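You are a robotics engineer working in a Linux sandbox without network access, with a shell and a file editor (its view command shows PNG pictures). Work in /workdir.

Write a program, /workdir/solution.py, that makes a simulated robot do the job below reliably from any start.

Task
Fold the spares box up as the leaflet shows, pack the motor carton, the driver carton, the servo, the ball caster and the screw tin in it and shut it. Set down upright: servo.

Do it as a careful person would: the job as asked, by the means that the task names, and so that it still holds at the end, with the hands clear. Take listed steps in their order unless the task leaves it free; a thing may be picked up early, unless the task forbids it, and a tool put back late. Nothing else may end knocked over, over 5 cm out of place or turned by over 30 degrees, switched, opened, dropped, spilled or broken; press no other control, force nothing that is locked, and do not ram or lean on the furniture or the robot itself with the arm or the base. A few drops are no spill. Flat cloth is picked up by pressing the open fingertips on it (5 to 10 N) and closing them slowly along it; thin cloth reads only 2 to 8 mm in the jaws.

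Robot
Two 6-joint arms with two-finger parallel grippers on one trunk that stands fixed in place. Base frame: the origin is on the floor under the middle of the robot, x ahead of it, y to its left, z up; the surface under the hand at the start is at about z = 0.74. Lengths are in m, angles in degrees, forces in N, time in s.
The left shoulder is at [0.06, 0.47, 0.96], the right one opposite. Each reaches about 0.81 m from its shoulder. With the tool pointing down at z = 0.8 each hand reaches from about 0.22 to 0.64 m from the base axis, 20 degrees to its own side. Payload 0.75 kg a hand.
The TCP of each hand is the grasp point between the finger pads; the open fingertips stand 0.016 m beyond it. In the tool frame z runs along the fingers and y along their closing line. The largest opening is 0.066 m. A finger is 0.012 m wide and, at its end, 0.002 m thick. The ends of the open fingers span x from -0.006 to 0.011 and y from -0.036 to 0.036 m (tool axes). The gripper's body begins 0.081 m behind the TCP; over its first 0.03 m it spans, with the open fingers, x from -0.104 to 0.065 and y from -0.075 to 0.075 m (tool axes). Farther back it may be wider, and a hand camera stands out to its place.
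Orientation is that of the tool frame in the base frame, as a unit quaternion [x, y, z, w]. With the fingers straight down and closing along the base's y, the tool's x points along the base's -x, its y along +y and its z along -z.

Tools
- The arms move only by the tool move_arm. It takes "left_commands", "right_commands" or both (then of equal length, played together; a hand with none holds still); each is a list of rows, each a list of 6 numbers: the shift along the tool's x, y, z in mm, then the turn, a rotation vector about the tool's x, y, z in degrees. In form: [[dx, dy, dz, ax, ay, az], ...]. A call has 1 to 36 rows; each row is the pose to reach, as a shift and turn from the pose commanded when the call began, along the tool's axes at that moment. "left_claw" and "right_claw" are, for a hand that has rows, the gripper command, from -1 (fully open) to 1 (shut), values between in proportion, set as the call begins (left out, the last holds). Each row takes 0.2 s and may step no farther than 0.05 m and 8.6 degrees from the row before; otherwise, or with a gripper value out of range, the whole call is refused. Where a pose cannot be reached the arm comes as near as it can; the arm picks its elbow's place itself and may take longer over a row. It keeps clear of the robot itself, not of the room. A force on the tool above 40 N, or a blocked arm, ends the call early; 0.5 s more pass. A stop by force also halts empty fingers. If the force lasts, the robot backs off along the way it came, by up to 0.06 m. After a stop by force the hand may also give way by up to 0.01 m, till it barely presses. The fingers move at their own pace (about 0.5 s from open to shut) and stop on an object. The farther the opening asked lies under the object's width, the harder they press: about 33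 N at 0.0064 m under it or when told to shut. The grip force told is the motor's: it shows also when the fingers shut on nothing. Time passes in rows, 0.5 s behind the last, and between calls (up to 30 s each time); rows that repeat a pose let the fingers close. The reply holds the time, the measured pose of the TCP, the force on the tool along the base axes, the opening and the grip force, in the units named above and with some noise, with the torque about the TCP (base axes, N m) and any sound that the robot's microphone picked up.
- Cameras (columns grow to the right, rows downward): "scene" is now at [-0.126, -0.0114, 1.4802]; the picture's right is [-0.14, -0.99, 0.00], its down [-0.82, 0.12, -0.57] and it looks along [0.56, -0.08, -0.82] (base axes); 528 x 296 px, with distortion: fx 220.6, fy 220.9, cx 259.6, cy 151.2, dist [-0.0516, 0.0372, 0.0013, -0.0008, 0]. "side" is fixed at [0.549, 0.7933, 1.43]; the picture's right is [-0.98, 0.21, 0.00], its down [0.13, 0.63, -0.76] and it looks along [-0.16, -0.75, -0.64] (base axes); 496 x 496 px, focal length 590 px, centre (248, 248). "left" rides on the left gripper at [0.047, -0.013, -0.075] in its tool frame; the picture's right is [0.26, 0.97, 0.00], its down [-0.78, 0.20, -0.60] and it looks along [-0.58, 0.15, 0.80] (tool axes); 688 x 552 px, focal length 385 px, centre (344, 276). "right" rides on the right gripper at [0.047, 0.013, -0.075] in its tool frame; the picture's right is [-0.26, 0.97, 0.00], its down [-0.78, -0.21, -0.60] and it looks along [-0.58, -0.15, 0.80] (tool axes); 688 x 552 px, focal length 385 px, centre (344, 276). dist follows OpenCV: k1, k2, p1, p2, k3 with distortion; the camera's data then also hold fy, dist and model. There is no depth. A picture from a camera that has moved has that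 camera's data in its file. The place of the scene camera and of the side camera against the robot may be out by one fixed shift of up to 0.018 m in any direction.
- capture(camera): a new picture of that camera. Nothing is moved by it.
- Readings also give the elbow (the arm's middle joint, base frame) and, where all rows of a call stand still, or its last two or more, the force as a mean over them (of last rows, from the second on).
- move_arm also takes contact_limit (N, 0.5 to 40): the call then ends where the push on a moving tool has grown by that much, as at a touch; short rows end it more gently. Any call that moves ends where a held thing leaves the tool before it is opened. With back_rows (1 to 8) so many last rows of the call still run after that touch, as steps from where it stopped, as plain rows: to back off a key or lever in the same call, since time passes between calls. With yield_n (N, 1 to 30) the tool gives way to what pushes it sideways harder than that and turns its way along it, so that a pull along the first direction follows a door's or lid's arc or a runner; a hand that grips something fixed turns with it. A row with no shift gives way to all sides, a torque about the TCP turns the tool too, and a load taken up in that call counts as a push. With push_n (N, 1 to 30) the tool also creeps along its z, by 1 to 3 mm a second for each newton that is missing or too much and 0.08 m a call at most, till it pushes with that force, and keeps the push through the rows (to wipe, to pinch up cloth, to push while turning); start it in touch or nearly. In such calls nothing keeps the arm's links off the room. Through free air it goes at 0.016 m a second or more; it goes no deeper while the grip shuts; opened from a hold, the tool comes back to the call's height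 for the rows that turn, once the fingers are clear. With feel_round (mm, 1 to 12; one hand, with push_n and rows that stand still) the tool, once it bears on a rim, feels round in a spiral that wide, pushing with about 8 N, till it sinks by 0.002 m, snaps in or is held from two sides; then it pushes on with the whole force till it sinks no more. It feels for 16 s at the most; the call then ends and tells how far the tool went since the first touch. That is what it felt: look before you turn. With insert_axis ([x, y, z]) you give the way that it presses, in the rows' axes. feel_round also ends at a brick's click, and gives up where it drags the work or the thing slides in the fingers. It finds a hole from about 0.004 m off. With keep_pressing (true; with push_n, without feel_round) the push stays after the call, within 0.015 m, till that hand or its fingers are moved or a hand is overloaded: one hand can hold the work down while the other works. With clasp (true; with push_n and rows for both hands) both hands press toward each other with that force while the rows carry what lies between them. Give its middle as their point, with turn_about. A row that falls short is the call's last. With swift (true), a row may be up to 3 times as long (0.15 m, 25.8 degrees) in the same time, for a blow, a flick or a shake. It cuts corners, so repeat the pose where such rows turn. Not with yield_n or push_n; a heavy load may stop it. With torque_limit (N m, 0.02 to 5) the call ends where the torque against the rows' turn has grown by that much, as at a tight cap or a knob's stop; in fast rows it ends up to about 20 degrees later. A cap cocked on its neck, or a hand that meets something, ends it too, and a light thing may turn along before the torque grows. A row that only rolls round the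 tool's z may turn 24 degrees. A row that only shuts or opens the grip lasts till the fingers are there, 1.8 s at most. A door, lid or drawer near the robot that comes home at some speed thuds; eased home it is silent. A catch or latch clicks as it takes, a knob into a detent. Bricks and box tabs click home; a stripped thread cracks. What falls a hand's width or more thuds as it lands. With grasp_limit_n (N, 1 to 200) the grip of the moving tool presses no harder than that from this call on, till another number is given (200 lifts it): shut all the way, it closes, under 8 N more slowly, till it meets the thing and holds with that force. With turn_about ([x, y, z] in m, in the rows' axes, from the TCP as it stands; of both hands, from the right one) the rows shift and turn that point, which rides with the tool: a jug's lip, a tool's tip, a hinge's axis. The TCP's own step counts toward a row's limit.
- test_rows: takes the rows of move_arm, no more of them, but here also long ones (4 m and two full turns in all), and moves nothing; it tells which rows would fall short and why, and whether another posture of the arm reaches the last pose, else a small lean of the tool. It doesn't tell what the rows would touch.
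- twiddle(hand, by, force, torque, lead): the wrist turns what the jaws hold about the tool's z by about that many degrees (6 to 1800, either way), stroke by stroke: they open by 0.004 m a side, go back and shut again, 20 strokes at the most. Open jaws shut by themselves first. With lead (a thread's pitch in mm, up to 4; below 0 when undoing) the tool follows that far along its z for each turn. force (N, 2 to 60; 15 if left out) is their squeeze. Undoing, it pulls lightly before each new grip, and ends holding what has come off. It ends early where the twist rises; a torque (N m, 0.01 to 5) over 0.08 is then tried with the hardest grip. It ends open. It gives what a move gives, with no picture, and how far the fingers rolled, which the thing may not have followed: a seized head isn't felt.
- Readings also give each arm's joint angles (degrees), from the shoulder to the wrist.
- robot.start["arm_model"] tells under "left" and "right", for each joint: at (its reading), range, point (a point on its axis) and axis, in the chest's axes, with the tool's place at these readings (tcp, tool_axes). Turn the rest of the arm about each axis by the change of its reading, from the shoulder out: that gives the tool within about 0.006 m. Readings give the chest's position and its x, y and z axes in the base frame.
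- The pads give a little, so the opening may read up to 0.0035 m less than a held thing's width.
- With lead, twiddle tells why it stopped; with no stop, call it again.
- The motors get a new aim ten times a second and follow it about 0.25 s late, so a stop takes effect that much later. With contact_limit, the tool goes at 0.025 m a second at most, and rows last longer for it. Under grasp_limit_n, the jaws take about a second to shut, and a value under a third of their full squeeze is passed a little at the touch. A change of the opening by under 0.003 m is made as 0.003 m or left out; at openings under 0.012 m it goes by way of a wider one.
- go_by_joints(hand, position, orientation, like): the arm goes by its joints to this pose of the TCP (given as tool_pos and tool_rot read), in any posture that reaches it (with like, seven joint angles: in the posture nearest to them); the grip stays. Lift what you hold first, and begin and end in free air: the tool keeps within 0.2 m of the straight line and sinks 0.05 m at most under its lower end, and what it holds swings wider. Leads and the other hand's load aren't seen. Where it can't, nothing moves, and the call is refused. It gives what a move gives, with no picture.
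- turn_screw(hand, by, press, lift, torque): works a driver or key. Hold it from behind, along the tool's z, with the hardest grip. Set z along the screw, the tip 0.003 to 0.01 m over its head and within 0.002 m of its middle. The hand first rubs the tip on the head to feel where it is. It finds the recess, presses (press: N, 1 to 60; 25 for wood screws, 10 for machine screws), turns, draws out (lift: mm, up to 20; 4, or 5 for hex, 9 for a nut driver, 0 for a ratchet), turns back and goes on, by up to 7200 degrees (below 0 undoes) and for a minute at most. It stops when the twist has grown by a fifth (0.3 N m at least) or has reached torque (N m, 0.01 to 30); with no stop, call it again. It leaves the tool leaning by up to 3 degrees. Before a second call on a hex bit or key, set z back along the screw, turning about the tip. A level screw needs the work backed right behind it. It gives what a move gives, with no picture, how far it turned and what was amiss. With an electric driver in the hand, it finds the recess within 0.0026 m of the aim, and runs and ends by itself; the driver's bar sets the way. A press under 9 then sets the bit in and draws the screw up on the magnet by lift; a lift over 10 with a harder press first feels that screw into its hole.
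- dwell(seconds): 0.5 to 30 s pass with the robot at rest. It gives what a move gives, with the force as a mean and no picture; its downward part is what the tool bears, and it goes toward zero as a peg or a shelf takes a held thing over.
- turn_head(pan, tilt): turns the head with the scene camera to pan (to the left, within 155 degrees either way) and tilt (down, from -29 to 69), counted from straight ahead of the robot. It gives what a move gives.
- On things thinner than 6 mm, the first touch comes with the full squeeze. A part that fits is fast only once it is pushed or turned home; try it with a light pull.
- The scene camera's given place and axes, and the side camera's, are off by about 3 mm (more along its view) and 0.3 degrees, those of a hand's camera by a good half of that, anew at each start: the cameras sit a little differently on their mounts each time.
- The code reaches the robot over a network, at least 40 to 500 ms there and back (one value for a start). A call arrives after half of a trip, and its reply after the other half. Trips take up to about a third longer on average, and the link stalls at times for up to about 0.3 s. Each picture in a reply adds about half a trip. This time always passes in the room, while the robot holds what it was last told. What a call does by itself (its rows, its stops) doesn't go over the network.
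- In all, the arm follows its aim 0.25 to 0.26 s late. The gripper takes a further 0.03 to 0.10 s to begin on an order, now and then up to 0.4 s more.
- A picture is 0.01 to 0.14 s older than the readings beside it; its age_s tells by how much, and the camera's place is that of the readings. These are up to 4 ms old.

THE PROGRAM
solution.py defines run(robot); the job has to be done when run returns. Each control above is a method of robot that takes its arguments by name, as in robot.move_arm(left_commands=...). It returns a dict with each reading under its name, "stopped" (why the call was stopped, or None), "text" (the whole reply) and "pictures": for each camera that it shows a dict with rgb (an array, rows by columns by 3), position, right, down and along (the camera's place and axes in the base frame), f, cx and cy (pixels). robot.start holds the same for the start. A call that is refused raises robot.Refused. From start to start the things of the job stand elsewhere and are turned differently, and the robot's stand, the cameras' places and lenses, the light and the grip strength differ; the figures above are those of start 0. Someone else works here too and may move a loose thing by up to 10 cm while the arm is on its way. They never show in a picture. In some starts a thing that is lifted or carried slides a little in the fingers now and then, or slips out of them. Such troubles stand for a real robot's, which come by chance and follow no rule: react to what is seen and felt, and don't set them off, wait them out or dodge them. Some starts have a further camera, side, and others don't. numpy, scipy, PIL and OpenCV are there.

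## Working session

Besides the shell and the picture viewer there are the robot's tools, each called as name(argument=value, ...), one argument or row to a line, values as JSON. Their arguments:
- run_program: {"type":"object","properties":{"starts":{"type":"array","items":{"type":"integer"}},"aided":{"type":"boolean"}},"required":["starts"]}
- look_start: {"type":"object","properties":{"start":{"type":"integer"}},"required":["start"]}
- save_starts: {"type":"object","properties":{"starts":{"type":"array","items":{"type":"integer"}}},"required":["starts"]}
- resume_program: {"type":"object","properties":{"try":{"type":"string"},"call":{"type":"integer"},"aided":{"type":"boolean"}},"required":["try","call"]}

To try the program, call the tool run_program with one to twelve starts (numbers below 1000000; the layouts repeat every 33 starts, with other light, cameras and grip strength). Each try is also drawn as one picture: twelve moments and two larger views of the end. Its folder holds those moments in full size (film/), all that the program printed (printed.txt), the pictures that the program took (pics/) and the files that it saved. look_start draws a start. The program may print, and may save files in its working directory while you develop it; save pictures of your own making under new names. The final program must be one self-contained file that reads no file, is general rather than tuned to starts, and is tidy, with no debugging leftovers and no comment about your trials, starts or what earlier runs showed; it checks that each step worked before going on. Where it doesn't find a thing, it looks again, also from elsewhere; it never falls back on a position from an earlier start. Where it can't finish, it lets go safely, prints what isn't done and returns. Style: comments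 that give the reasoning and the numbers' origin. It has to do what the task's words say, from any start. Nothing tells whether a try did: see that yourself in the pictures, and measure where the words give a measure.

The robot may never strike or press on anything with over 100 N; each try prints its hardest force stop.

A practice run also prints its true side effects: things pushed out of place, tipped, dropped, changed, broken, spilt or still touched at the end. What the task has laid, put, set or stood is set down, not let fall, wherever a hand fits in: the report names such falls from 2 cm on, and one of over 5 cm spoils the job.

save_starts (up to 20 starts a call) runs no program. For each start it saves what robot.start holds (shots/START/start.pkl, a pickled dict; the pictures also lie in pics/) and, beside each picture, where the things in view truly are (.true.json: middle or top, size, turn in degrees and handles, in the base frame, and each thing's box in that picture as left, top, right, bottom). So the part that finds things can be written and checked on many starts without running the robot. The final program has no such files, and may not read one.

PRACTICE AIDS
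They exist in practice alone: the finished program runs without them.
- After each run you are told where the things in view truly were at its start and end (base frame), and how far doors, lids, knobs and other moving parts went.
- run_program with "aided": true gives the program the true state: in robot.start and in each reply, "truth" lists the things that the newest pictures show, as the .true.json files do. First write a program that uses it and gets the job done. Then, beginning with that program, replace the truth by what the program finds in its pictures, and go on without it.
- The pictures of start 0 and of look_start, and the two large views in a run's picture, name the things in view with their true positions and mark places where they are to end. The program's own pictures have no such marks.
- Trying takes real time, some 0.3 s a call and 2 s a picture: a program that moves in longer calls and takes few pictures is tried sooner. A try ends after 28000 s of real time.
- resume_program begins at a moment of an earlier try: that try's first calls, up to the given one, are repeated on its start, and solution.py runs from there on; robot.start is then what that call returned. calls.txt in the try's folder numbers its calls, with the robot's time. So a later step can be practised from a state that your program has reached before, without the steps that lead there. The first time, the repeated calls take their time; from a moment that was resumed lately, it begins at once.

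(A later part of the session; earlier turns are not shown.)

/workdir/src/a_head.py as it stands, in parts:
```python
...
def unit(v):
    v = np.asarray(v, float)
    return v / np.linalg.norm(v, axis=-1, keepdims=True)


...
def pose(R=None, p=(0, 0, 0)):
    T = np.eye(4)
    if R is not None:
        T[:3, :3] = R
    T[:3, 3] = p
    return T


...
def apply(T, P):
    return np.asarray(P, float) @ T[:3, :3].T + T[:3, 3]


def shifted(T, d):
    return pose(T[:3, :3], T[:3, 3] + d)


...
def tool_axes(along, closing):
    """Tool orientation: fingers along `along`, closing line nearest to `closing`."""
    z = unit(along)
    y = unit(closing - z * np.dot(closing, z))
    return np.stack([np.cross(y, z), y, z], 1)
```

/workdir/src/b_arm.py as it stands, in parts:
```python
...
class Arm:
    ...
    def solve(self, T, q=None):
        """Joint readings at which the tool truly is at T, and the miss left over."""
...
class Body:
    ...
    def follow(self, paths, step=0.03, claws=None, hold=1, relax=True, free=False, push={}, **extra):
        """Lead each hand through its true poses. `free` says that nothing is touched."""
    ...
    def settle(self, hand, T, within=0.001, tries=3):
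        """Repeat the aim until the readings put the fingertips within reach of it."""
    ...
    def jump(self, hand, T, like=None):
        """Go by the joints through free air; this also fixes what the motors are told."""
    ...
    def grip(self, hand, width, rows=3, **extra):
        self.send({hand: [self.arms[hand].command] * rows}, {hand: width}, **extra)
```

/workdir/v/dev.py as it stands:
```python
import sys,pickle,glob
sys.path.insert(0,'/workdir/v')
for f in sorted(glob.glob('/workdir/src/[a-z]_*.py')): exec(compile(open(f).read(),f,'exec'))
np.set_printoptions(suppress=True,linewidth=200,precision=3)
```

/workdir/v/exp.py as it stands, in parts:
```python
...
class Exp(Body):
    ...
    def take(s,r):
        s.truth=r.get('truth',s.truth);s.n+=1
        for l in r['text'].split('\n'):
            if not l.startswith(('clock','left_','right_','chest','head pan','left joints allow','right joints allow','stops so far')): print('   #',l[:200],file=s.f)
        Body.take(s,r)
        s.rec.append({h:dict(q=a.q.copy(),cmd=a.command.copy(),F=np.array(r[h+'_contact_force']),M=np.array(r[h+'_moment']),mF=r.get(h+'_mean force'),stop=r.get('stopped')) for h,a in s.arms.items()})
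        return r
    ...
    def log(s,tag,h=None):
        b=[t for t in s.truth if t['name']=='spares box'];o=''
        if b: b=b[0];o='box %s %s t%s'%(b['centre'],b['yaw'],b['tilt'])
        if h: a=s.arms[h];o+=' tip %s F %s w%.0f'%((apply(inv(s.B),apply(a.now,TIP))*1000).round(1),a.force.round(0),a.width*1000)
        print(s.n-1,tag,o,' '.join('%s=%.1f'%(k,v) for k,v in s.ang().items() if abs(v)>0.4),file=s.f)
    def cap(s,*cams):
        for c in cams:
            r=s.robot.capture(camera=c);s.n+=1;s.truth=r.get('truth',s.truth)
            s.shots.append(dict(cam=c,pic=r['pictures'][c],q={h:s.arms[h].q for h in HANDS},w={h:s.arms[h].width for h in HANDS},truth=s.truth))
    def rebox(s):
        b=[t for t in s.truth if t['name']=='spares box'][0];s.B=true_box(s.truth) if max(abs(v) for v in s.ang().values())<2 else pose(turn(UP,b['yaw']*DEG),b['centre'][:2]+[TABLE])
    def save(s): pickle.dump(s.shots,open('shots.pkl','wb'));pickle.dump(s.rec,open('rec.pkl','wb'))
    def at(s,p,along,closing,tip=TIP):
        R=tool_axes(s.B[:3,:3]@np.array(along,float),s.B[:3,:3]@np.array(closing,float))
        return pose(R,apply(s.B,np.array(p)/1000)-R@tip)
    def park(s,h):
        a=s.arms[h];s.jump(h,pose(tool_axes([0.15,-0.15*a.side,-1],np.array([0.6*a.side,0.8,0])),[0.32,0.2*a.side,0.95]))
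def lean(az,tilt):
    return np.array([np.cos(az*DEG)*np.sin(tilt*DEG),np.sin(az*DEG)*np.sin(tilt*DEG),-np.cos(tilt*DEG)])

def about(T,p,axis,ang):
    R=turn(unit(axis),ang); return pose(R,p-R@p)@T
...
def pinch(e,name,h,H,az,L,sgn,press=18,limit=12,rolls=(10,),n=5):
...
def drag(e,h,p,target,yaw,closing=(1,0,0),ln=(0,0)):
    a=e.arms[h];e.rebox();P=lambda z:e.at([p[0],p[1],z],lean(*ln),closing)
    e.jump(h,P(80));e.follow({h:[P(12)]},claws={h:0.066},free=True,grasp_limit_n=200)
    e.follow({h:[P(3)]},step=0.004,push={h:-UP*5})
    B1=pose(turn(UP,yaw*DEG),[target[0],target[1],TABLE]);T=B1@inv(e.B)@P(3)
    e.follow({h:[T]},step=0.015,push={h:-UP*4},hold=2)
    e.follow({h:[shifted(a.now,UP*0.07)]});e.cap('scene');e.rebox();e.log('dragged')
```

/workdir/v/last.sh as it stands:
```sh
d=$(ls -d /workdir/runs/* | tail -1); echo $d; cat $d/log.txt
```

```bash
cd /workdir; sh v/last.sh
```

```text
/workdir/runs/019_start15
4 start box [0.398, 0.004, 0.741] 11.0 t0 
10 dragged box [0.417, 0.169, 0.741] 5.0 t0 nS=0.5
16 ear down in(-8.9,3.0) out(57.0,0.6) tilt -2.1 F[-3.  2. 10.] w66.0 g0.0 
17 ear shut in(-6.5,2.8) out(53.7,0.5) tilt -2.3 F[-3.  1. 11.] w60.3 g7.3 
19 ear shut in(-6.6,2.7) out(53.7,0.5) tilt -2.1 F[ 5. -3. 18.] w60.3 g7.7 nBE=0.5
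20 ear roll8 in(-6.8,2.9) out(52.7,8.9) tilt 5.8 F[-6.  7. 16.] w59.8 g6.3 nBE=9.8
21 ear roll20 in(-6.8,3.2) out(49.5,20.8) tilt 17.3 F[-7. 10. 19.] w58.9 g8.2 nBE=23.2
22 ear roll44 in(-6.1,4.0) out(35.6,40.1) tilt 40.9 F[-7. 14. 24.] w55.2 g6.0 nBE=49.8
23 ear open in(-8.6,4.6) out(40.6,47.9) tilt 41.3 F[ 3. -4. -1.] w65.5 g0.1 nBE=20.2
24 ear off in(-9.1,62.9) out(40.6,106.4) tilt 41.1 F[ 3. -3. -2.] w66.0 g0.0 nBE=20.2
30 at box [0.417, 0.169, 0.742] 5.0 t0 tip [-115.8   99.6    4.4] F [ 0.  1. -1.] w56 nBE=20.2
31 shut box [0.417, 0.169, 0.742] 6.0 t0 tip [-115.3   99.4    4.5] F [-0.  0. -0.] w38 nBE=19.9
33 roll5 M=-0.40 tilt=5.0 box [0.417, 0.169, 0.741] 5.0 t0 tip [-114.5   98.8    6. ] F [-8.  6.  7.] w38 nBE=19.8 nS=5.1
34 roll10 M=-0.49 tilt=9.7 box [0.417, 0.169, 0.741] 5.0 t0 tip [-114.    98.8    8.3] F [-8.  4.  4.] w38 nBE=20.0 nS=9.8
35 roll20 M=-0.51 tilt=19.8 box [0.417, 0.168, 0.741] 5.0 t0 tip [-112.    99.1   11.9] F [-10.   5.   7.] w38 nBE=20.0 nS=19.9
36 roll30 M=-0.51 tilt=29.9 box [0.417, 0.168, 0.741] 5.0 t0 tip [-109.5   99.1   15.3] F [-10.   4.   8.] w38 nBE=20.0 nS=30.0
37 roll40 M=-0.47 tilt=39.8 box [0.417, 0.168, 0.742] 5.0 t0 tip [-106.6   99.4   18.4] F [-12.   4.   9.] w38 nBE=20.1 nS=39.8
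38 roll50 M=-0.40 tilt=49.8 box [0.418, 0.168, 0.742] 5.0 t0 tip [-103.3   99.6   21.1] F [-13.   5.   9.] w38 nBE=20.0 nS=49.9
42 roll40 M=0.19 tilt=40.6 box [0.418, 0.168, 0.742] 5.0 t1 tip [-109.6  100.8   14.4] F [ 9. -5.  6.] w38 nBE=10.9 nS=38.7 bw=0.7 fBE=0.8
43 roll30 M=0.24 tilt=30.7 box [0.417, 0.168, 0.742] 5.0 t0 tip [-111.9  100.4   11.1] F [ 9. -6.  8.] w38 nBE=10.6 nS=28.7 fBE=0.8
44 roll20 M=0.25 tilt=20.5 box [0.417, 0.167, 0.742] 5.0 t0 tip [-113.5  100.5    7.7] F [ 9. -5.  7.] w38 nBE=10.3 nS=18.4 fBE=0.8
48 off box [0.418, 0.168, 0.742] 4.0 t0 nBE=15.5 nS=18.4 fBE=0.8
```

```bash
cd /workdir; cat >> v/exp.py <<'E'
def earlift(e,h,su,sv,roll=50):
    a=e.arms[h];L=52.7 if sv>0 else 58.8
    lg=pinch(e,'ear',h,[114*su,73.5*sv,0],90*sv,L,sv,rolls=(8,44),n=8,limit=8,press=14)
    e.follow({h:[shifted(a.now,UP*0.006)]},claws={h:0.066},grasp_limit_n=200)
    e.follow({h:[shifted(a.now,UP*0.06)]}); lg('off'); e.cap('scene');e.rebox()
    Q=lambda z:e.at([115.5*su,(73.5+25)*sv,z],[0,0,-1],[1,0,0])
    e.jump(h,Q(70)); e.follow({h:[Q(15)]},claws={h:0.056},free=True); e.settle(h,Q(4.5))
    e.grip(h,0,rows=4,grasp_limit_n=200); e.log('shut',h)
    T0=a.now;ax=-su*e.B[:3,1];p=apply(e.B,[0.0915*su,0,0.0015])
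    e.follow({h:[about(T0,p,ax,x*DEG) for x in np.linspace(0,roll,10)[1:]]},step=0.004,push={h:-UP*3}); e.log('rolled',h)
    e.grip(h,0.06);e.follow({h:[shifted(a.now,-a.now[:3,2]*0.06+UP*0.02)]});e.cap('scene');e.log('off')
E
cat > solution.py <<'E'
import sys; sys.path.insert(0,'/workdir/v')
from exp import *
def run(robot):
    e=Exp(robot); e.park('left'); e.park('right'); e.take(robot.turn_head(pan=35,tilt=58)); e.cap('scene'); e.log('start')
    h='left';a=e.arms[h]
    drag(e,h,(0,40),(0.42,0.2),0)
    earlift(e,h,-1,1,54);e.rebox()
    w=0.06
    Q=lambda z:e.at([-91.5+6,0,z],[0,0,-1],[1,0,0],tip=np.array([0.005,w/2,0.016]))
    e.jump(h,Q(70)); e.follow({h:[Q(15)]},claws={h:w},free=True); e.settle(h,Q(8))
    e.follow({h:[Q(3)]},step=0.004,push={h:-UP*8}); e.log('down',h)
    for lim in (5,10,15):
        e.grip(h,0,rows=8,grasp_limit_n=lim); e.log('shut%d g=%.1f'%(lim,e.reply[h+'_grip_force']),h)
        if a.width<0.01:break
    if a.width>0.02:
        T0=a.now;ax=e.B[:3,1];p=apply(T0,[0.005,a.width/2,0.016]);r0=0
        for r in (15,30,45):
            e.follow({h:[about(T0,p,ax,x*DEG) for x in np.linspace(r0,r,4)[1:]]},step=0.004,push={h:-UP*8}); r0=r;e.log('roll%d'%r,h)
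        for r in (30,15,0):
            e.follow({h:[about(T0,p,ax,x*DEG) for x in np.linspace(r0,r,4)[1:]]},step=0.004,push={h:-UP*8}); r0=r;e.log('roll%d'%r,h)
    e.cap(h,'side')
    T1=a.now
    for top in (0,15,30,45):
        if a.width>0.01: break
        e.grip(h,0,rows=2,grasp_limit_n=200)
        T0=a.now;ax=e.B[:3,1];p=apply(T0,[0.005,0,0.016])
        e.follow({h:[about(T0,p,ax,x*DEG) for x in np.linspace(0,top,8)[1:]]},step=0.004,push={h:-UP*3}); e.log('over%d M=%.2f'%(top,np.array(e.reply[h+'_moment'])@ax),h)
        e.grip(h,0.066,rows=4);e.log('open',h)
        e.follow({h:[shifted(a.now,-a.now[:3,2]*0.06)]});e.log('off');e.rebox()
        e.follow({h:[Q(70),Q(8)]},claws={h:w},free=True);e.follow({h:[Q(3)]},step=0.004,push={h:-UP*5});e.grip(h,0,rows=8,grasp_limit_n=10);e.log('shut',h)
    e.grip(h,0.066,rows=4);e.follow({h:[shifted(a.now,-a.now[:3,2]*0.06)]});e.log('off')
    e.save()
E
```

```text
(no output)
```

run_program(
  starts=[15],
  aided=true,
)

```text
start 15: the program ran to its end; ended at 88 s after 49 calls; force stops 1, the hardest at 40 N; side effects: none; picture: runs/020_start15/film.png
truly, at the start (base frame, m): spares box middle [0.398, 0.004, 0.741], turned 11.0 degrees; motor carton middle [0.591, -0.226, 0.755], turned -20.0 degrees; spares box inside top [0.398, 0.006, 0.743], turned 11.0 degrees; driver carton middle [0.447, -0.222, 0.749], turned -128.0 degrees; servo middle [0.388, -0.228, 0.755], turned -94.0 degrees; ball caster middle [0.555, -0.151, 0.751], turned -4.0 degrees; screw tin middle [0.309, -0.207, 0.75], turned -152.0 degrees; spares box back wall middle [0.38, 0.102, 0.741], turned to -0.0 degrees (shut 90.0, open 0.0); spares box left side middle [0.286, -0.017, 0.741], turned to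 0.0 degrees (shut 90.0, open 0.0); spares box left back ear middle [0.268, 0.08, 0.741], turned to 0.0 degrees (shut 90.0, open 0.0); spares box front wall middle [0.417, -0.093, 0.741], turned to -0.0 degrees (shut 90.0, open 0.0); spares box right side middle [0.511, 0.026, 0.741], turned to 0.0 degrees (shut 90.0, open 0.0); spares box left front ear middle [0.305, -0.117, 0.741], turned to -0.0 degrees (shut 90.0, open 0.0); spares box lid middle [0.363, 0.194, 0.741], turned to 0.0 degrees (shut 90.0, open 0.0); spares box right back ear middle [0.492, 0.123, 0.741], turned to 0.0 degrees (shut 90.0, open 0.0); spares box wall top middle [0.422, -0.119, 0.741], turned to -0.0 degrees (shut 90.0, open 0.0)
truly, at the end (base frame, m): spares box middle [0.467, 0.162, 0.741], turned 4.0 degrees; motor carton middle [0.591, -0.226, 0.755], turned -20.0 degrees; spares box inside top [0.467, 0.163, 0.743], turned 4.0 degrees; driver carton middle [0.447, -0.222, 0.749], turned -128.0 degrees; servo middle [0.388, -0.228, 0.755], turned -94.0 degrees; ball caster middle [0.555, -0.151, 0.751], turned -4.0 degrees; screw tin middle [0.309, -0.207, 0.75], turned -152.0 degrees; spares box left side middle [0.356, 0.155, 0.752], turned to 26.8 degrees (shut 90.0, open 0.0); spares box left back ear middle [0.354, 0.252, 0.759], turned to 20.3 degrees (shut 90.0, open 0.0); spares box left front ear middle [0.362, 0.053, 0.752], turned to 0.2 degrees (shut 90.0, open 0.0); spares box front wall middle [0.474, 0.063, 0.742], turned to 0.6 degrees (shut 90.0, open 0.0); spares box back wall middle [0.461, 0.261, 0.742], turned to 0.1 degrees (shut 90.0, open 0.0); spares box wall top middle [0.475, 0.037, 0.742], turned to 0.2 degrees (shut 90.0, open 0.0); spares box inner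 wall middle [0.477, 0.011, 0.742], turned to 0.2 degrees (shut 90.0, open 0.0); spares box left lid wing middle [0.351, 0.351, 0.742], turned to 0.2 degrees (shut 90.0, open 0.0); spares box lid middle [0.455, 0.355, 0.742], turned to -0.1 degrees (shut 90.0, open 0.0)
truly, parts that move: spares box back wall turns from 90 (shut) to 0 (open) degrees: -0 at the start, -3.9 to 0.4 on the way, 0.1 at the end; spares box left side turns from 90 (shut) to 0 (open) degrees: 0 at the start, -0.2 to 71.1 on the way, 26.8 at the end; spares box left back ear turns from 90 (shut) to 0 (open) degrees: 0 at the start, 0 to 49.1 on the way, 20.3 at the end; spares box front wall turns from 90 (shut) to 0 (open) degrees: -0 at the start, -0 to 1 on the way, 0.6 at the end; spares box right side turns from 90 (shut) to 0 (open) degrees: 0 at the start, 0 to 0.4 on the way, -0 at the end; spares box left front ear turns from 90 (shut) to 0 (open) degrees: -0 at the start, -0 to 0.3 on the way, 0.2 at the end; spares box lid turns from 90 (shut) to 0 (open) degrees: 0 at the start, -0.5 to 0.5 on the way, -0.1 at the end; spares box right back ear turns from 90 (shut) to 0 (open) degrees: 0 at the start, 0 to 0.4 on the way, 0.4 at the end
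stopped: stopped in row 1 (left hand): the force on the tool passed its limit at 40 N (the readings are from after the stop); the commanded pose is now the measured one
```

```bash
cd /workdir; sh v/last.sh
```

```text
/workdir/runs/020_start15
4 start box [0.398, 0.004, 0.741] 11.0 t0 
10 dragged box [0.417, 0.169, 0.742] 5.0 t0 nS=0.5
14 ear down in(-8.8,3.3) out(57.0,1.1) tilt -1.9 F[-9.  6. 10.] w65.8 g0.1 
15 ear shut in(-6.5,2.9) out(52.6,0.6) tilt -2.2 F[-6.  4. 11.] w59.1 g4.9 
17 ear shut in(-6.3,2.7) out(52.7,0.5) tilt -2.1 F[ 7. -4. 14.] w59.1 g5.1 
18 ear roll8 in(-6.2,3.2) out(52.2,9.3) tilt 5.9 F[-6.  7. 17.] w58.7 g8.7 nBE=9.7
19 ear roll44 in(-6.3,4.0) out(35.1,39.7) tilt 40.8 F[-7. 12. 23.] w54.7 g6.4 nBE=49.1
21 ear off in(-10.1,62.2) out(39.2,105.3) tilt 41.2 F[ 2. -2. -3.] w65.5 g0.0 nBE=19.9
27 shut box [0.418, 0.167, 0.742] 5.0 t0 tip [-114.9   98.8    4.5] F [-4.  4. -0.] w38 nBE=20.0
28 rolled box [0.419, 0.165, 0.742] 5.0 t0 tip [-101.8   98.6   21.6] F [-12.   4.  12.] w38 nBE=19.8 nS=53.4
31 off box [0.466, 0.171, 0.77] 4.0 t9 nBE=20.4 nS=22.7 bw=-3.9 lid=-0.5
36 down box [0.465, 0.163, 0.741] 5.0 t0 tip [-115.3    1.1    2.7] F [ 5. -4. 18.] w60 nS=22.7 nBE=20.3 fw=1.0
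37 shut5 g=7.8 box [0.462, 0.163, 0.741] 4.0 t0 tip [-112.2    1.3    2.8] F [ 4. -1. 15.] w47 nS=22.7 nBE=20.3 fw=0.7
38 shut10 g=9.5 box [0.462, 0.163, 0.741] 4.0 t0 tip [-112.3    1.4    2.8] F [ 4. -0. 15.] w47 nS=22.7 nBE=20.3 fw=0.7
39 shut15 g=15.7 box [0.464, 0.163, 0.741] 4.0 t0 tip [-113.7    1.4    2.6] F [ 2.  0. 18.] w38 nS=25.1 nBE=20.3 fw=0.8
40 roll15 box [0.464, 0.163, 0.741] 4.0 t0 tip [-112.7    1.5    8.6] F [-9.  7. 14.] w37 nS=41.0 nBE=20.3 fw=0.8
41 roll30 box [0.464, 0.163, 0.741] 4.0 t0 tip [-110.1    1.8   13.3] F [-12.   8.  16.] w37 nS=55.8 nBE=20.3 fw=0.8
42 roll45 box [0.464, 0.163, 0.741] 4.0 t0 tip [-106.3    1.9   17.3] F [-14.   8.  20.] w36 nS=71.1 nBE=20.3 fw=0.8
43 roll30 box [0.464, 0.163, 0.741] 4.0 t0 tip [-109.8    1.7   13.3] F [ 7. -4. 22.] w36 nS=56.5 nBE=20.3 fw=0.8
44 roll15 box [0.464, 0.163, 0.741] 4.0 t0 tip [-112.4    1.3    8.9] F [ 5. -4. 21.] w36 nS=41.9 nBE=20.3 fw=0.8
45 roll0 box [0.464, 0.163, 0.742] 4.0 t0 tip [-113.9    1.5    3.6] F [ 4. -4. 20.] w36 nS=26.9 nBE=20.3 fw=0.8
   # stopped in row 1 (left hand): the force on the tool passed its limit at 40 N (the readings are from after the stop); the commanded pose is now the measured one
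49 off box [0.467, 0.162, 0.741] 4.0 t0 nS=26.8 nBE=20.3 fw=0.6
```

```bash
cd /workdir; sed -i 's/    e.grip(h,0.06);e.follow({h:\[shifted(a.now,-a.now\[:3,2\]\*0.06+UP\*0.02)\]})/    e.follow({h:[about(T0,p,ax,x*DEG) for x in np.linspace(roll,0.42*roll,5)[1:]]},step=0.008);e.grip(h,0.056);e.follow({h:[shifted(a.now,-a.now[:3,2]*0.07)]})/' v/exp.py
cat > solution.py <<'E'
import sys; sys.path.insert(0,'/workdir/v')
from exp import *
def run(robot):
    e=Exp(robot); e.park('left'); e.park('right'); e.take(robot.turn_head(pan=25,tilt=62)); e.cap('scene'); e.log('start')
    h='left';a=e.arms[h]
    drag(e,h,(0,40),(0.45,0.14),0)
    earlift(e,h,-1,1,52);e.rebox()
    al=unit([np.tan(33*DEG),-np.tan(25*DEG),-1])
    def Q(t,out=0,up=0):
        t*=DEG;d=np.array([-np.cos(t),0,np.sin(t)]);n=np.array([-np.sin(t),0,-np.cos(t)]);f=max(t,77*DEG)
        return e.at(np.array([-91.5-out,30,1.5+up])+46*d+3.5*n-10*np.array([-np.cos(f),0,np.sin(f)]),al,[1,0,0])
    e.follow({h:[Q(22,15,70)]},claws={h:0})
    P=lambda z:e.at([-25,-35,z],lean(75,40),[1,0,0])
    e.follow({'right':[P(90),P(12)]},claws={'right':0},free=True); e.follow({'right':[P(3)]},push={'right':-UP*10}); e.log('pin','right');e.rebox()
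    e.follow({h:[Q(22,12)]},free=True);t0=22
    for t,hold in ((70,0),(90,0),(90,0),(90,20),(110,0),(130,0),(150,0),(150,20)):
        e.follow({h:[Q(x) for x in np.linspace(t0,t,8)]},step=0.008); e.log('to%d'%t,h)
        if hold: e.take(robot.dwell(seconds=hold))
        if t==150:e.cap('side')
        e.follow({h:[Q(x) for x in np.linspace(t,25,8)]+[Q(22,10)]},step=0.015); e.log('back',h)
    e.take(robot.dwell(seconds=20));e.log('later')
    e.save()
E
```

```text
(no output)
```

run_program(
  starts=[15],
  aided=true,
)

```text
start 15: the program ran to its end; ended at 192 s after 56 calls; force stops 0; side effects: spares is still touched; picture: runs/021_start15/film.png
truly, at the start (base frame, m): spares box middle [0.398, 0.004, 0.741], turned 11.0 degrees; motor carton middle [0.591, -0.226, 0.755], turned -20.0 degrees; spares box inside top [0.398, 0.006, 0.743], turned 11.0 degrees; driver carton middle [0.447, -0.222, 0.749], turned -128.0 degrees; servo middle [0.388, -0.228, 0.755], turned -94.0 degrees; ball caster middle [0.555, -0.151, 0.751], turned -4.0 degrees; screw tin middle [0.309, -0.207, 0.75], turned -152.0 degrees; spares box back wall middle [0.38, 0.102, 0.741], turned to -0.0 degrees (shut 90.0, open 0.0); spares box left side middle [0.286, -0.017, 0.741], turned to 0.0 degrees (shut 90.0, open 0.0); spares box left back ear middle [0.268, 0.08, 0.741], turned to 0.0 degrees (shut 90.0, open 0.0); spares box front wall middle [0.417, -0.093, 0.741], turned to -0.0 degrees (shut 90.0, open 0.0); spares box right side middle [0.511, 0.026, 0.741], turned to 0.0 degrees (shut 90.0, open 0.0); spares box left front ear middle [0.305, -0.117, 0.741], turned to -0.0 degrees (shut 90.0, open 0.0); spares box lid middle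 [0.363, 0.194, 0.741], turned to 0.0 degrees (shut 90.0, open 0.0); spares box right back ear middle [0.492, 0.123, 0.741], turned to 0.0 degrees (shut 90.0, open 0.0); spares box wall top middle [0.422, -0.119, 0.741], turned to -0.0 degrees (shut 90.0, open 0.0)
truly, at the end (base frame, m): spares box middle [0.438, 0.115, 0.741], turned 2.0 degrees; motor carton middle [0.591, -0.226, 0.755], turned -20.0 degrees; spares box inside top [0.438, 0.117, 0.743], turned 2.0 degrees; driver carton middle [0.447, -0.222, 0.749], turned -128.0 degrees; servo middle [0.388, -0.228, 0.755], turned -94.0 degrees; ball caster middle [0.555, -0.151, 0.751], turned -4.0 degrees; screw tin middle [0.309, -0.207, 0.75], turned -152.0 degrees; spares box left back ear middle [0.326, 0.208, 0.758], turned to 20.0 degrees (shut 90.0, open 0.0); spares box front wall middle [0.442, 0.016, 0.742], turned to 0.1 degrees (shut 90.0, open 0.0); spares box left side middle [0.326, 0.111, 0.75], turned to 21.6 degrees (shut 90.0, open 0.0); spares box wall top middle [0.443, -0.01, 0.742], turned to -0.1 degrees (shut 90.0, open 0.0); spares box left front ear middle [0.33, 0.009, 0.75], turned to 0.4 degrees (shut 90.0, open 0.0); spares box inner wall middle [0.444, -0.036, 0.742], turned to -0.1 degrees (shut 90.0, open 0.0); spares box back wall middle [0.435, 0.214, 0.741], turned to 0.0 degrees (shut 90.0, open 0.0); spares box left lid wing middle [0.327, 0.307, 0.742], turned to 0.1 degrees (shut 90.0, open 0.0); spares box right side middle [0.553, 0.119, 0.742], turned to 0.4 degrees (shut 90.0, open 0.0)
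truly, parts that move: spares box back wall turns from 90 (shut) to 0 (open) degrees: -0 at the start, -0 to 0.1 on the way, 0 at the end; spares box left side turns from 90 (shut) to 0 (open) degrees: 0 at the start, -0.1 to 51.6 on the way, 21.6 at the end; spares box left back ear turns from 90 (shut) to 0 (open) degrees: 0 at the start, 0 to 49.7 on the way, 20 at the end; spares box front wall turns from 90 (shut) to 0 (open) degrees: -0 at the start, -0 to 0.2 on the way, 0.1 at the end; spares box right side turns from 90 (shut) to 0 (open) degrees: 0 at the start, 0 to 0.5 on the way, 0.4 at the end; spares box left front ear turns from 90 (shut) to 0 (open) degrees: -0 at the start, -0 to 0.5 on the way, 0.4 at the end; spares box lid turns from 90 (shut) to 0 (open) degrees: 0 at the start, -0.1 to 0.1 on the way, 0 at the end; spares box right back ear turns from 90 (shut) to 0 (open) degrees: 0 at the start, 0 to 0.4 on the way, 0.4 at the end
```

```bash
cd /workdir; sh v/last.sh | tail -n +10
```

```text
26 shut box [0.434, 0.114, 0.742] 3.0 t0 tip [-115.7   98.9    4.3] F [-3.  3. -0.] w38 nBE=20.2 nFE=0.5
27 rolled box [0.435, 0.112, 0.742] 2.0 t0 tip [-103.6   98.4   21.1] F [-13.   7.   9.] w38 nBE=19.7 nS=51.6 nFE=0.5
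31 off box [0.437, 0.113, 0.742] 2.0 t0 nBE=20.1 nS=21.7 nFE=0.5
34 pin box [0.437, 0.113, 0.741] 2.0 t0 tip [-25.7 -35.4   7.7] F [-10. -15.  21.] w0 nS=21.7 nFE=0.5 nBE=20.1 fS=0.5 fFE=0.5
   # left hand out of reach, approached as far as the arm can: row 1 (row 1: the arm would meet the robot's body; short by 0.011 m and 1.0 degrees)
36 to70 box [0.437, 0.113, 0.741] 2.0 t0 tip [-110.4   32.1   81.7] F [ 4. -6. -3.] w0 nS=21.7 nFE=0.5 nBE=20.1 fS=0.5 fFE=0.5
   # left hand out of reach, approached as far as the arm can: row 12 (row 12: the arm would meet the robot's body; short by 0.009 m and 1.0 degrees)
37 back box [0.437, 0.113, 0.741] 2.0 t0 tip [-135.6   35.1   56.5] F [ 2. -2.  5.] w0 nS=21.7 nBE=20.1 nFE=0.5 fS=0.5 fFE=0.5
38 to90 box [0.438, 0.114, 0.741] 2.0 t0 tip [-92.   41.   78.1] F [ 0.  2. -1.] w0 nS=21.7 nBE=20.1 nFE=0.5 fS=0.5 fFE=0.5
   # left hand out of reach, approached as far as the arm can: row 11 (row 11: the arm would meet the robot's body; short by 0.007 m and 0.0 degrees)
39 back box [0.438, 0.114, 0.741] 2.0 t0 tip [-132.2   41.1   50.1] F [2. 0. 4.] w0 nS=21.7 nBE=20.1 nFE=0.5 fS=0.5 fFE=0.5
40 to90 box [0.438, 0.114, 0.741] 2.0 t0 tip [-88.5  46.   71.9] F [-0.  2. -0.] w0 nBE=20.1 nS=21.7 nFE=0.5 fS=0.5 fFE=0.5
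   # left hand out of reach, approached as far as the arm can: row 11 (row 11: the arm would meet the robot's body; short by 0.007 m and 0.0 degrees)
41 back box [0.438, 0.114, 0.741] 2.0 t0 tip [-127.8   47.6   43.5] F [2. 0. 3.] w0 nBE=20.1 nS=21.7 nFE=0.5 fS=0.5 fFE=0.5
42 to90 box [0.438, 0.114, 0.741] 2.0 t0 tip [-85.6  52.   64.7] F [-1. -1. -2.] w0 nBE=20.1 nS=21.7 nFE=0.5 fS=0.5 fFE=0.5
   # left hand out of reach, approached as far as the arm can: row 11 (row 11: the arm would meet the robot's body; short by 0.005 m and 0.0 degrees)
44 back box [0.438, 0.115, 0.741] 2.0 t0 tip [-126.1   54.3   38.2] F [2. 0. 5.] w0 nBE=20.0 nS=21.6 nFE=0.5 fS=0.5 fFE=0.5
45 to110 box [0.438, 0.115, 0.741] 2.0 t0 tip [-68.2  58.3  57.7] F [-0.  1. -1.] w0 nBE=20.0 nS=21.6 nFE=0.5 fS=0.5 fFE=0.5
46 back box [0.438, 0.115, 0.741] 2.0 t0 tip [-126.4   60.2   31.3] F [-1.  3. -0.] w0 nBE=20.0 nS=21.6 nFE=0.5 fS=0.5
47 to130 box [0.438, 0.115, 0.741] 2.0 t0 tip [-58.7  60.2  51. ] F [-1.  2. -0.] w0 nBE=20.0 nS=21.6 nFE=0.5 fS=0.5 fFE=0.5
48 back box [0.438, 0.115, 0.741] 2.0 t0 tip [-128.    60.7   30.3] F [0. 4. 0.] w0 nBE=20.0 nS=21.6 nFE=0.5 fS=0.5
49 to150 box [0.438, 0.115, 0.741] 2.0 t0 tip [-47.4  60.9  43.7] F [-1.  0. -1.] w0 nBE=20.0 nS=21.6 nFE=0.5 fS=0.5
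51 back box [0.438, 0.115, 0.741] 2.0 t0 tip [-126.9   60.3   29.9] F [-1.  3. -0.] w0 nBE=20.0 nS=21.6 nFE=0.5 fS=0.5
52 to150 box [0.438, 0.115, 0.741] 2.0 t0 tip [-47.4  61.   43.8] F [ 0.  1. -0.] w0 nBE=20.0 nS=21.6 nFE=0.5
55 back box [0.438, 0.115, 0.741] 2.0 t0 tip [-127.1   60.2   30.4] F [-0.  3.  0.] w0 nBE=20.0 nS=21.6 nFE=0.5
56 later box [0.438, 0.115, 0.741] 2.0 t0 nBE=20.0 nS=21.6
```

```bash
cd /workdir
sed -i 's/drag(e,h,(0,40),(0.45,0.14),0)/drag(e,h,(0,40),(0.475,0.14),0)/; s/np.tan(33\*DEG),-np.tan(25\*DEG)/np.tan(22*DEG),-np.tan(25*DEG)/; s/f=max(t,77\*DEG)/f=max(t,88*DEG)/' solution.py
```

```text
(no output)
```

run_program(
  starts=[15],
  aided=true,
)

```text
start 15: the program crashed; ended at 77 s after 39 calls; force stops 0; side effects: spares is still touched; spares left side is still touched; picture: runs/022_start15/film.png
truly, at the start (base frame, m): spares box middle [0.398, 0.004, 0.741], turned 11.0 degrees; motor carton middle [0.591, -0.226, 0.755], turned -20.0 degrees; spares box inside top [0.398, 0.006, 0.743], turned 11.0 degrees; driver carton middle [0.447, -0.222, 0.749], turned -128.0 degrees; servo middle [0.388, -0.228, 0.755], turned -94.0 degrees; ball caster middle [0.555, -0.151, 0.751], turned -4.0 degrees; screw tin middle [0.309, -0.207, 0.75], turned -152.0 degrees; spares box back wall middle [0.38, 0.102, 0.741], turned to -0.0 degrees (shut 90.0, open 0.0); spares box left side middle [0.286, -0.017, 0.741], turned to 0.0 degrees (shut 90.0, open 0.0); spares box left back ear middle [0.268, 0.08, 0.741], turned to 0.0 degrees (shut 90.0, open 0.0); spares box front wall middle [0.417, -0.093, 0.741], turned to -0.0 degrees (shut 90.0, open 0.0); spares box right side middle [0.511, 0.026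, 0.741], turned to 0.0 degrees (shut 90.0, open 0.0); spares box left front ear middle [0.305, -0.117, 0.741], turned to -0.0 degrees (shut 90.0, open 0.0); spares box lid middle [0.363, 0.194, 0.741], turned to 0.0 degrees (shut 90.0, open 0.0); spares box right back ear middle [0.492, 0.123, 0.741], turned to 0.0 degrees (shut 90.0, open 0.0); spares box wall top middle [0.422, -0.119, 0.741], turned to -0.0 degrees (shut 90.0, open 0.0)
truly, at the end (base frame, m): spares box middle [0.468, 0.113, 0.741], turned 1.0 degrees; motor carton middle [0.591, -0.226, 0.755], turned -20.0 degrees; spares box inside top [0.468, 0.115, 0.743], turned 1.0 degrees; driver carton middle [0.447, -0.222, 0.749], turned -128.0 degrees; servo middle [0.388, -0.228, 0.755], turned -94.0 degrees; ball caster middle [0.555, -0.151, 0.751], turned -4.0 degrees; screw tin middle [0.309, -0.207, 0.75], turned -152.0 degrees; spares box left side middle [0.369, 0.111, 0.763], turned to 71.0 degrees (shut 90.0, open 0.0); spares box front wall middle [0.47, 0.014, 0.742], turned to 0.2 degrees (shut 90.0, open 0.0); spares box left back ear middle [0.376, 0.208, 0.766], turned to 20.0 degrees (shut 90.0, open 0.0); spares box wall top middle [0.471, -0.012, 0.742], turned to -0.1 degrees (shut 90.0, open 0.0); spares box left front ear middle [0.372, 0.009, 0.763], turned to 0.4 degrees (shut 90.0, open 0.0); spares box inner wall middle [0.471, -0.038, 0.742], turned to -0.0 degrees (shut 90.0, open 0.0); spares box back wall middle [0.466, 0.212, 0.741], turned to 0.0 degrees (shut 90.0, open 0.0); spares box right side middle [0.583, 0.115, 0.742], turned to 0.5 degrees (shut 90.0, open 0.0); spares box right front ear middle [0.584, 0.013, 0.742], turned to 0.3 degrees (shut 90.0,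 open 0.0)
truly, parts that move: spares box back wall turns from 90 (shut) to 0 (open) degrees: -0 at the start, -0 to 0.1 on the way, 0 at the end; spares box left side turns from 90 (shut) to 0 (open) degrees: 0 at the start, -0.1 to 71 on the way, 71 at the end; spares box left back ear turns from 90 (shut) to 0 (open) degrees: 0 at the start, 0 to 49.6 on the way, 20 at the end; spares box front wall turns from 90 (shut) to 0 (open) degrees: -0 at the start, -0 to 0.2 on the way, 0.2 at the end; spares box right side turns from 90 (shut) to 0 (open) degrees: 0 at the start, 0 to 0.5 on the way, 0.5 at the end; spares box left front ear turns from 90 (shut) to 0 (open) degrees: -0 at the start, -0 to 0.4 on the way, 0.4 at the end; spares box lid turns from 90 (shut) to 0 (open) degrees: 0 at the start, -0.1 to 0 on the way, 0 at the end; spares box right back ear turns from 90 (shut) to 0 (open) degrees: 0 at the start, 0 to 0.4 on the way, 0.3 at the end
Traceback (most recent call last):
  File "solution.py", line 20, in run
    e.follow({h:[Q(x) for x in np.linspace(t,25,8)]+[Q(22,10)]},step=0.015); e.log('back',h)
    ~~~~~~~~^^^^^^^^^^^^^^^^^^^^^^^^^^^^^^^^^^^^^^^^^^^^^^^^^^^^^^^^^^^^^^^
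  File "/workdir/src/b_arm.py", line 231, in follow
    commands[h] = arm.commands(line(arm.now, poses, step), hold, relax and h not in push, push.get(h))
                  ~~~~~~~~~~~~^^^^^^^^^^^^^^^^^^^^^^^^^^^^^^^^^^^^^^^^^^^^^^^^^^^^^^^^^^^^^^^^^^^^^^^^
  File "/workdir/src/b_arm.py", line 139, in commands
    raise GiveUp(f"the {self.hand} arm cannot reach {T[:3, 3].round(3)}")
dev.GiveUp: the left arm cannot reach [0.347 0.144 0.789]
```

```bash
cd /workdir; sh v/last.sh | tail -n +12 | sed 's/nFE=0.. *//; s/fS=0.. *//; s/fFE=0.. *//'
```

```text
34 off box [0.463, 0.113, 0.741] 1.0 t0 nBE=20.0 nS=21.7
37 pin box [0.463, 0.114, 0.741] 1.0 t0 tip [-25.4 -34.6   8. ] F [-13. -14.  23.] w0 nS=21.7 nBE=20.0
39 to70 box [0.468, 0.113, 0.741] 1.0 t0 tip [-102.3   29.4   36.9] F [ 0. -3. -3.] w0 nS=71.0 nBE=20.0 
```

```bash
cd /workdir; sed -i 's/-np.tan(25\*DEG)/-np.tan(0*DEG)/; s/lean(75,40),\[1,0,0\]/lean(75,45),[-1,0,0]/; s/-91.5-out,30,/-91.5-out,50,/; s/\[-25,-35,z\]/[-25,-50,z]/; s/,al,\[1,0,0\])/,al,[-1,0,0])/; s/    e.follow({h:\[Q(22,15,70)\]},claws={h:0})/    e.grip(h,0,rows=1);e.jump(h,Q(22,15,90))/' solution.py; cat solution.py | head -20
```

```text
import sys; sys.path.insert(0,'/workdir/v')
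from exp import *
def run(robot):
    e=Exp(robot); e.park('left'); e.park('right'); e.take(robot.turn_head(pan=25,tilt=62)); e.cap('scene'); e.log('start')
    h='left';a=e.arms[h]
    drag(e,h,(0,40),(0.475,0.14),0)
    earlift(e,h,-1,1,52);e.rebox()
    al=unit([np.tan(22*DEG),-np.tan(0*DEG),-1])
    def Q(t,out=0,up=0):
        t*=DEG;d=np.array([-np.cos(t),0,np.sin(t)]);n=np.array([-np.sin(t),0,-np.cos(t)]);f=max(t,88*DEG)
        return e.at(np.array([-91.5-out,50,1.5+up])+46*d+3.5*n-10*np.array([-np.cos(f),0,np.sin(f)]),al,[-1,0,0])
    e.grip(h,0,rows=1);e.jump(h,Q(22,15,90))
    P=lambda z:e.at([-25,-50,z],lean(75,45),[-1,0,0])
    e.follow({'right':[P(90),P(12)]},claws={'right':0},free=True); e.follow({'right':[P(3)]},push={'right':-UP*10}); e.log('pin','right');e.rebox()
    e.follow({h:[Q(22,12)]},free=True);t0=22
    for t,hold in ((70,0),(90,0),(90,0),(90,20),(110,0),(130,0),(150,0),(150,20)):
        e.follow({h:[Q(x) for x in np.linspace(t0,t,8)]},step=0.008); e.log('to%d'%t,h)
        if hold: e.take(robot.dwell(seconds=hold))
        if t==150:e.cap('side')
        e.follow({h:[Q(x) for x in np.linspace(t,25,8)]+[Q(22,10)]},step=0.015); e.log('back',h)
```

run_program(
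  starts=[15],
  aided=true,
)

```text
start 15: the program crashed; ended at 70 s after 37 calls; force stops 0; side effects: spares is still touched; picture: runs/023_start15/film.png
truly, at the start (base frame, m): spares box middle [0.398, 0.004, 0.741], turned 11.0 degrees; motor carton middle [0.591, -0.226, 0.755], turned -20.0 degrees; spares box inside top [0.398, 0.006, 0.743], turned 11.0 degrees; driver carton middle [0.447, -0.222, 0.749], turned -128.0 degrees; servo middle [0.388, -0.228, 0.755], turned -94.0 degrees; ball caster middle [0.555, -0.151, 0.751], turned -4.0 degrees; screw tin middle [0.309, -0.207, 0.75], turned -152.0 degrees; spares box back wall middle [0.38, 0.102, 0.741], turned to -0.0 degrees (shut 90.0, open 0.0); spares box left side middle [0.286, -0.017, 0.741], turned to 0.0 degrees (shut 90.0, open 0.0); spares box left back ear middle [0.268, 0.08, 0.741], turned to 0.0 degrees (shut 90.0, open 0.0); spares box front wall middle [0.417, -0.093, 0.741], turned to -0.0 degrees (shut 90.0, open 0.0); spares box right side middle [0.511, 0.026, 0.741], turned to 0.0 degrees (shut 90.0, open 0.0); spares box left front ear middle [0.305, -0.117, 0.741], turned to -0.0 degrees (shut 90.0, open 0.0); spares box lid middle [0.363, 0.194, 0.741], turned to 0.0 degrees (shut 90.0, open 0.0); spares box right back ear middle [0.492, 0.123, 0.741], turned to 0.0 degrees (shut 90.0, open 0.0); spares box wall top middle [0.422, -0.119, 0.741], turned to -0.0 degrees (shut 90.0, open 0.0)
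truly, at the end (base frame, m): spares box middle [0.464, 0.118, 0.741], turned 1.0 degrees; motor carton middle [0.591, -0.226, 0.755], turned -20.0 degrees; spares box inside top [0.464, 0.12, 0.743], turned 1.0 degrees; driver carton middle [0.447, -0.222, 0.749], turned -128.0 degrees; servo middle [0.388, -0.228, 0.755], turned -94.0 degrees; ball caster middle [0.555, -0.151, 0.751], turned -4.0 degrees; screw tin middle [0.309, -0.207, 0.75], turned -152.0 degrees; spares box front wall middle [0.465, 0.019, 0.742], turned to 0.2 degrees (shut 90.0, open 0.0); spares box left back ear middle [0.354, 0.214, 0.758], turned to 20.6 degrees (shut 90.0, open 0.0); spares box left side middle [0.351, 0.117, 0.75], turned to 21.6 degrees (shut 90.0, open 0.0); spares box wall top middle [0.465, -0.007, 0.742], turned to -0.1 degrees (shut 90.0, open 0.0); spares box left front ear middle [0.352, 0.015, 0.75], turned to 0.3 degrees (shut 90.0, open 0.0); spares box inner wall middle [0.465, -0.032, 0.742], turned to -0.0 degrees (shut 90.0, open 0.0); spares box right front ear middle [0.579, 0.018, 0.742], turned to 0.5 degrees (shut 90.0, open 0.0); spares box left lid wing middle [0.357, 0.313, 0.742], turned to 0.1 degrees (shut 90.0, open 0.0); spares box right side middle [0.578, 0.119, 0.742], turned to 0.5 degrees (shut 90.0, open 0.0)
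truly, parts that move: spares box back wall turns from 90 (shut) to 0 (open) degrees: -0 at the start, -0.1 to 0.1 on the way, 0 at the end; spares box left side turns from 90 (shut) to 0 (open) degrees: 0 at the start, -0.1 to 51.5 on the way, 21.6 at the end; spares box left back ear turns from 90 (shut) to 0 (open) degrees: 0 at the start, 0 to 50.9 on the way, 20.6 at the end; spares box front wall turns from 90 (shut) to 0 (open) degrees: -0 at the start, -0 to 0.2 on the way, 0.2 at the end; spares box right side turns from 90 (shut) to 0 (open) degrees: 0 at the start, 0 to 0.6 on the way, 0.5 at the end; spares box left front ear turns from 90 (shut) to 0 (open) degrees: -0 at the start, -0 to 0.4 on the way, 0.3 at the end; spares box lid turns from 90 (shut) to 0 (open) degrees: 0 at the start, -0.1 to 0 on the way, 0 at the end; spares box right back ear turns from 90 (shut) to 0 (open) degrees: 0 at the start, 0 to 0.3 on the way, 0.3 at the end
Traceback (most recent call last):
  File "solution.py", line 17, in run
    e.follow({h:[Q(x) for x in np.linspace(t0,t,8)]},step=0.008); e.log('to%d'%t,h)
    ~~~~~~~~^^^^^^^^^^^^^^^^^^^^^^^^^^^^^^^^^^^^^^^^^^^^^^^^^^^^
  File "/workdir/src/b_arm.py", line 231, in follow
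    commands[h] = arm.commands(line(arm.now, poses, step), hold, relax and h not in push, push.get(h))
                  ~~~~~~~~~~~~^^^^^^^^^^^^^^^^^^^^^^^^^^^^^^^^^^^^^^^^^^^^^^^^^^^^^^^^^^^^^^^^^^^^^^^^
  File "/workdir/src/b_arm.py", line 139, in commands
    raise GiveUp(f"the {self.hand} arm cannot reach {T[:3, 3].round(3)}")
dev.GiveUp: the left arm cannot reach [0.337 0.171 0.783]
```

```bash
cd /workdir; sh v/last.sh | tail -n +12 | sed 's/nFE=0.. *//; s/fS=0.. *//; s/fFE=0.. *//'
```

```text
32 off box [0.463, 0.117, 0.742] 1.0 t0 nBE=20.6 nS=21.6
36 pin box [0.464, 0.118, 0.741] 1.0 t0 tip [-25.9 -50.7   5.9] F [ -9. -11.  22.] w0 nS=21.6 nBE=20.6 
```

```bash
cd /workdir; python3 - <<'E'
import sys; sys.path.insert(0,'v')
from exp import *
st=pickle.load(open('shots/15/start.pkl','rb'))
a=Arm(st,'left');print(np.degrees(a.limits).T,np.degrees(a.q0),a.points,a.axes,a.home)
print(np.degrees(pickle.load(open('v/err15.pkl','rb'))['left'][:6]))
for cl in (1,-1):
  for al in ([np.tan(22*DEG),0,-1],[np.tan(22*DEG),-np.tan(25*DEG),-1]):
    for p in ([0.337,0.171,0.783],[0.347,0.144,0.789]):
        q,m=a.solve(pose(tool_axes(al,np.array([cl,0,0.])),p));print(cl,np.degrees(q).round(),m)
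print(st['text'][:1500])
E
grep -h "joints allow" -r runs/023_start15/*.txt | head -3
```

```text
[[-175. -104.    2. -175. -105. -175.]
 [ 175.   70.  178.  175.  126.  175.]] [ 56.46  39.79  40.38   0.07 100.68  56.33] [[0.06  0.47  0.912]
 [0.06  0.47  0.96 ]
 [0.191 0.272 1.152]
 [0.3   0.107 1.187]
 [0.355 0.025 1.204]
 [0.354 0.027 1.099]] [[ 0.     0.    -1.   ]
 [ 0.833  0.553  0.   ]
 [ 0.833  0.553  0.   ]
 [-0.545  0.821 -0.171]
 [ 0.834  0.552 -0.001]
 [ 0.009 -0.012  1.   ]] [[-1.     0.002 -0.008  0.353]
 [ 0.002  1.     0.012  0.028]
 [ 0.008  0.012 -1.     1.004]
 [ 0.     0.     0.     1.   ]]
[ 0.617  0.38  -0.164 -1.2    1.765 -2.253]
1 [ 56.  25. 118. -38.  30.  -2.] 6.339940801455131e-07
1 [ 57.  27. 111. -34.  34.  -6.] 6.740765998069501e-08
1 [ 47.  21. 131. -19.  -4. -20.] 2.439009418989751e-05
1 [ 49.  23. 125.  44.   0. -81.] 8.08015419668623e-05
-1 [ 56.  25. 118. -38.  30. 175.] 0.01158930329018165
-1 [ 57.  27. 111. -34.  34. 174.] 4.692329420582655e-08
-1 [ 47.  21. 131. -19.  -4. 160.] 1.1828193259083947e-05
-1 [ 48.  23. 125.  66.   0.  77.] 3.1375255949620246e-05
clock: 0.0
left_tool_pos: [0.3532, 0.0277, 1.0039]
left_tool_rot: [0.001, 1.0, 0.006, -0.004]
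left_contact_force: [2.2, -0.7, 0.5]
left_moment: [-0.02, 0.05, 0.05]
left_width: 0.066
left_grip_force: 0.1
left_joint angles: [56.5, 39.8, 0.0, 40.4, 0.1, 100.7, 56.3]
left_elbow: [0.1909, 0.272, 1.1521]
right_tool_pos: [0.3431, -0.3293, 1.0719]
right_tool_rot: [-0.001, 1.0, -0.002, -0.004]
right_contact_force: [0.2, -0.7, -0.9]
right_moment: [-0.01, -0.02, 0.02]
right_width: 0.066
right_grip_force: 0.1
right_joint angles: [26.4, -7.9, 0.0, 96.7, 0.0, 91.7, 26.3]
right_elbow: [0.0759, -0.4619, 1.2648]
chest position: [0.0, -0.0001, 0.9601]
chest axes: [[1.0, 0.0, 0.0], [0.0, 1.0, 0.0], [0.0, 0.0, 1.0]]
head pan, tilt: [-18.1, 47.1]
```

```bash
cd /workdir; sed -i 's/,al,\[-1,0,0\])/,al,[1,0,0])/; s/-91.5-out,50,/-91.5-out,60,/; s/\[-25,-50,z\]/[-10,-55,z]/; s/lean(75,45)/lean(90,45)/' solution.py
```

```text
(no output)
```

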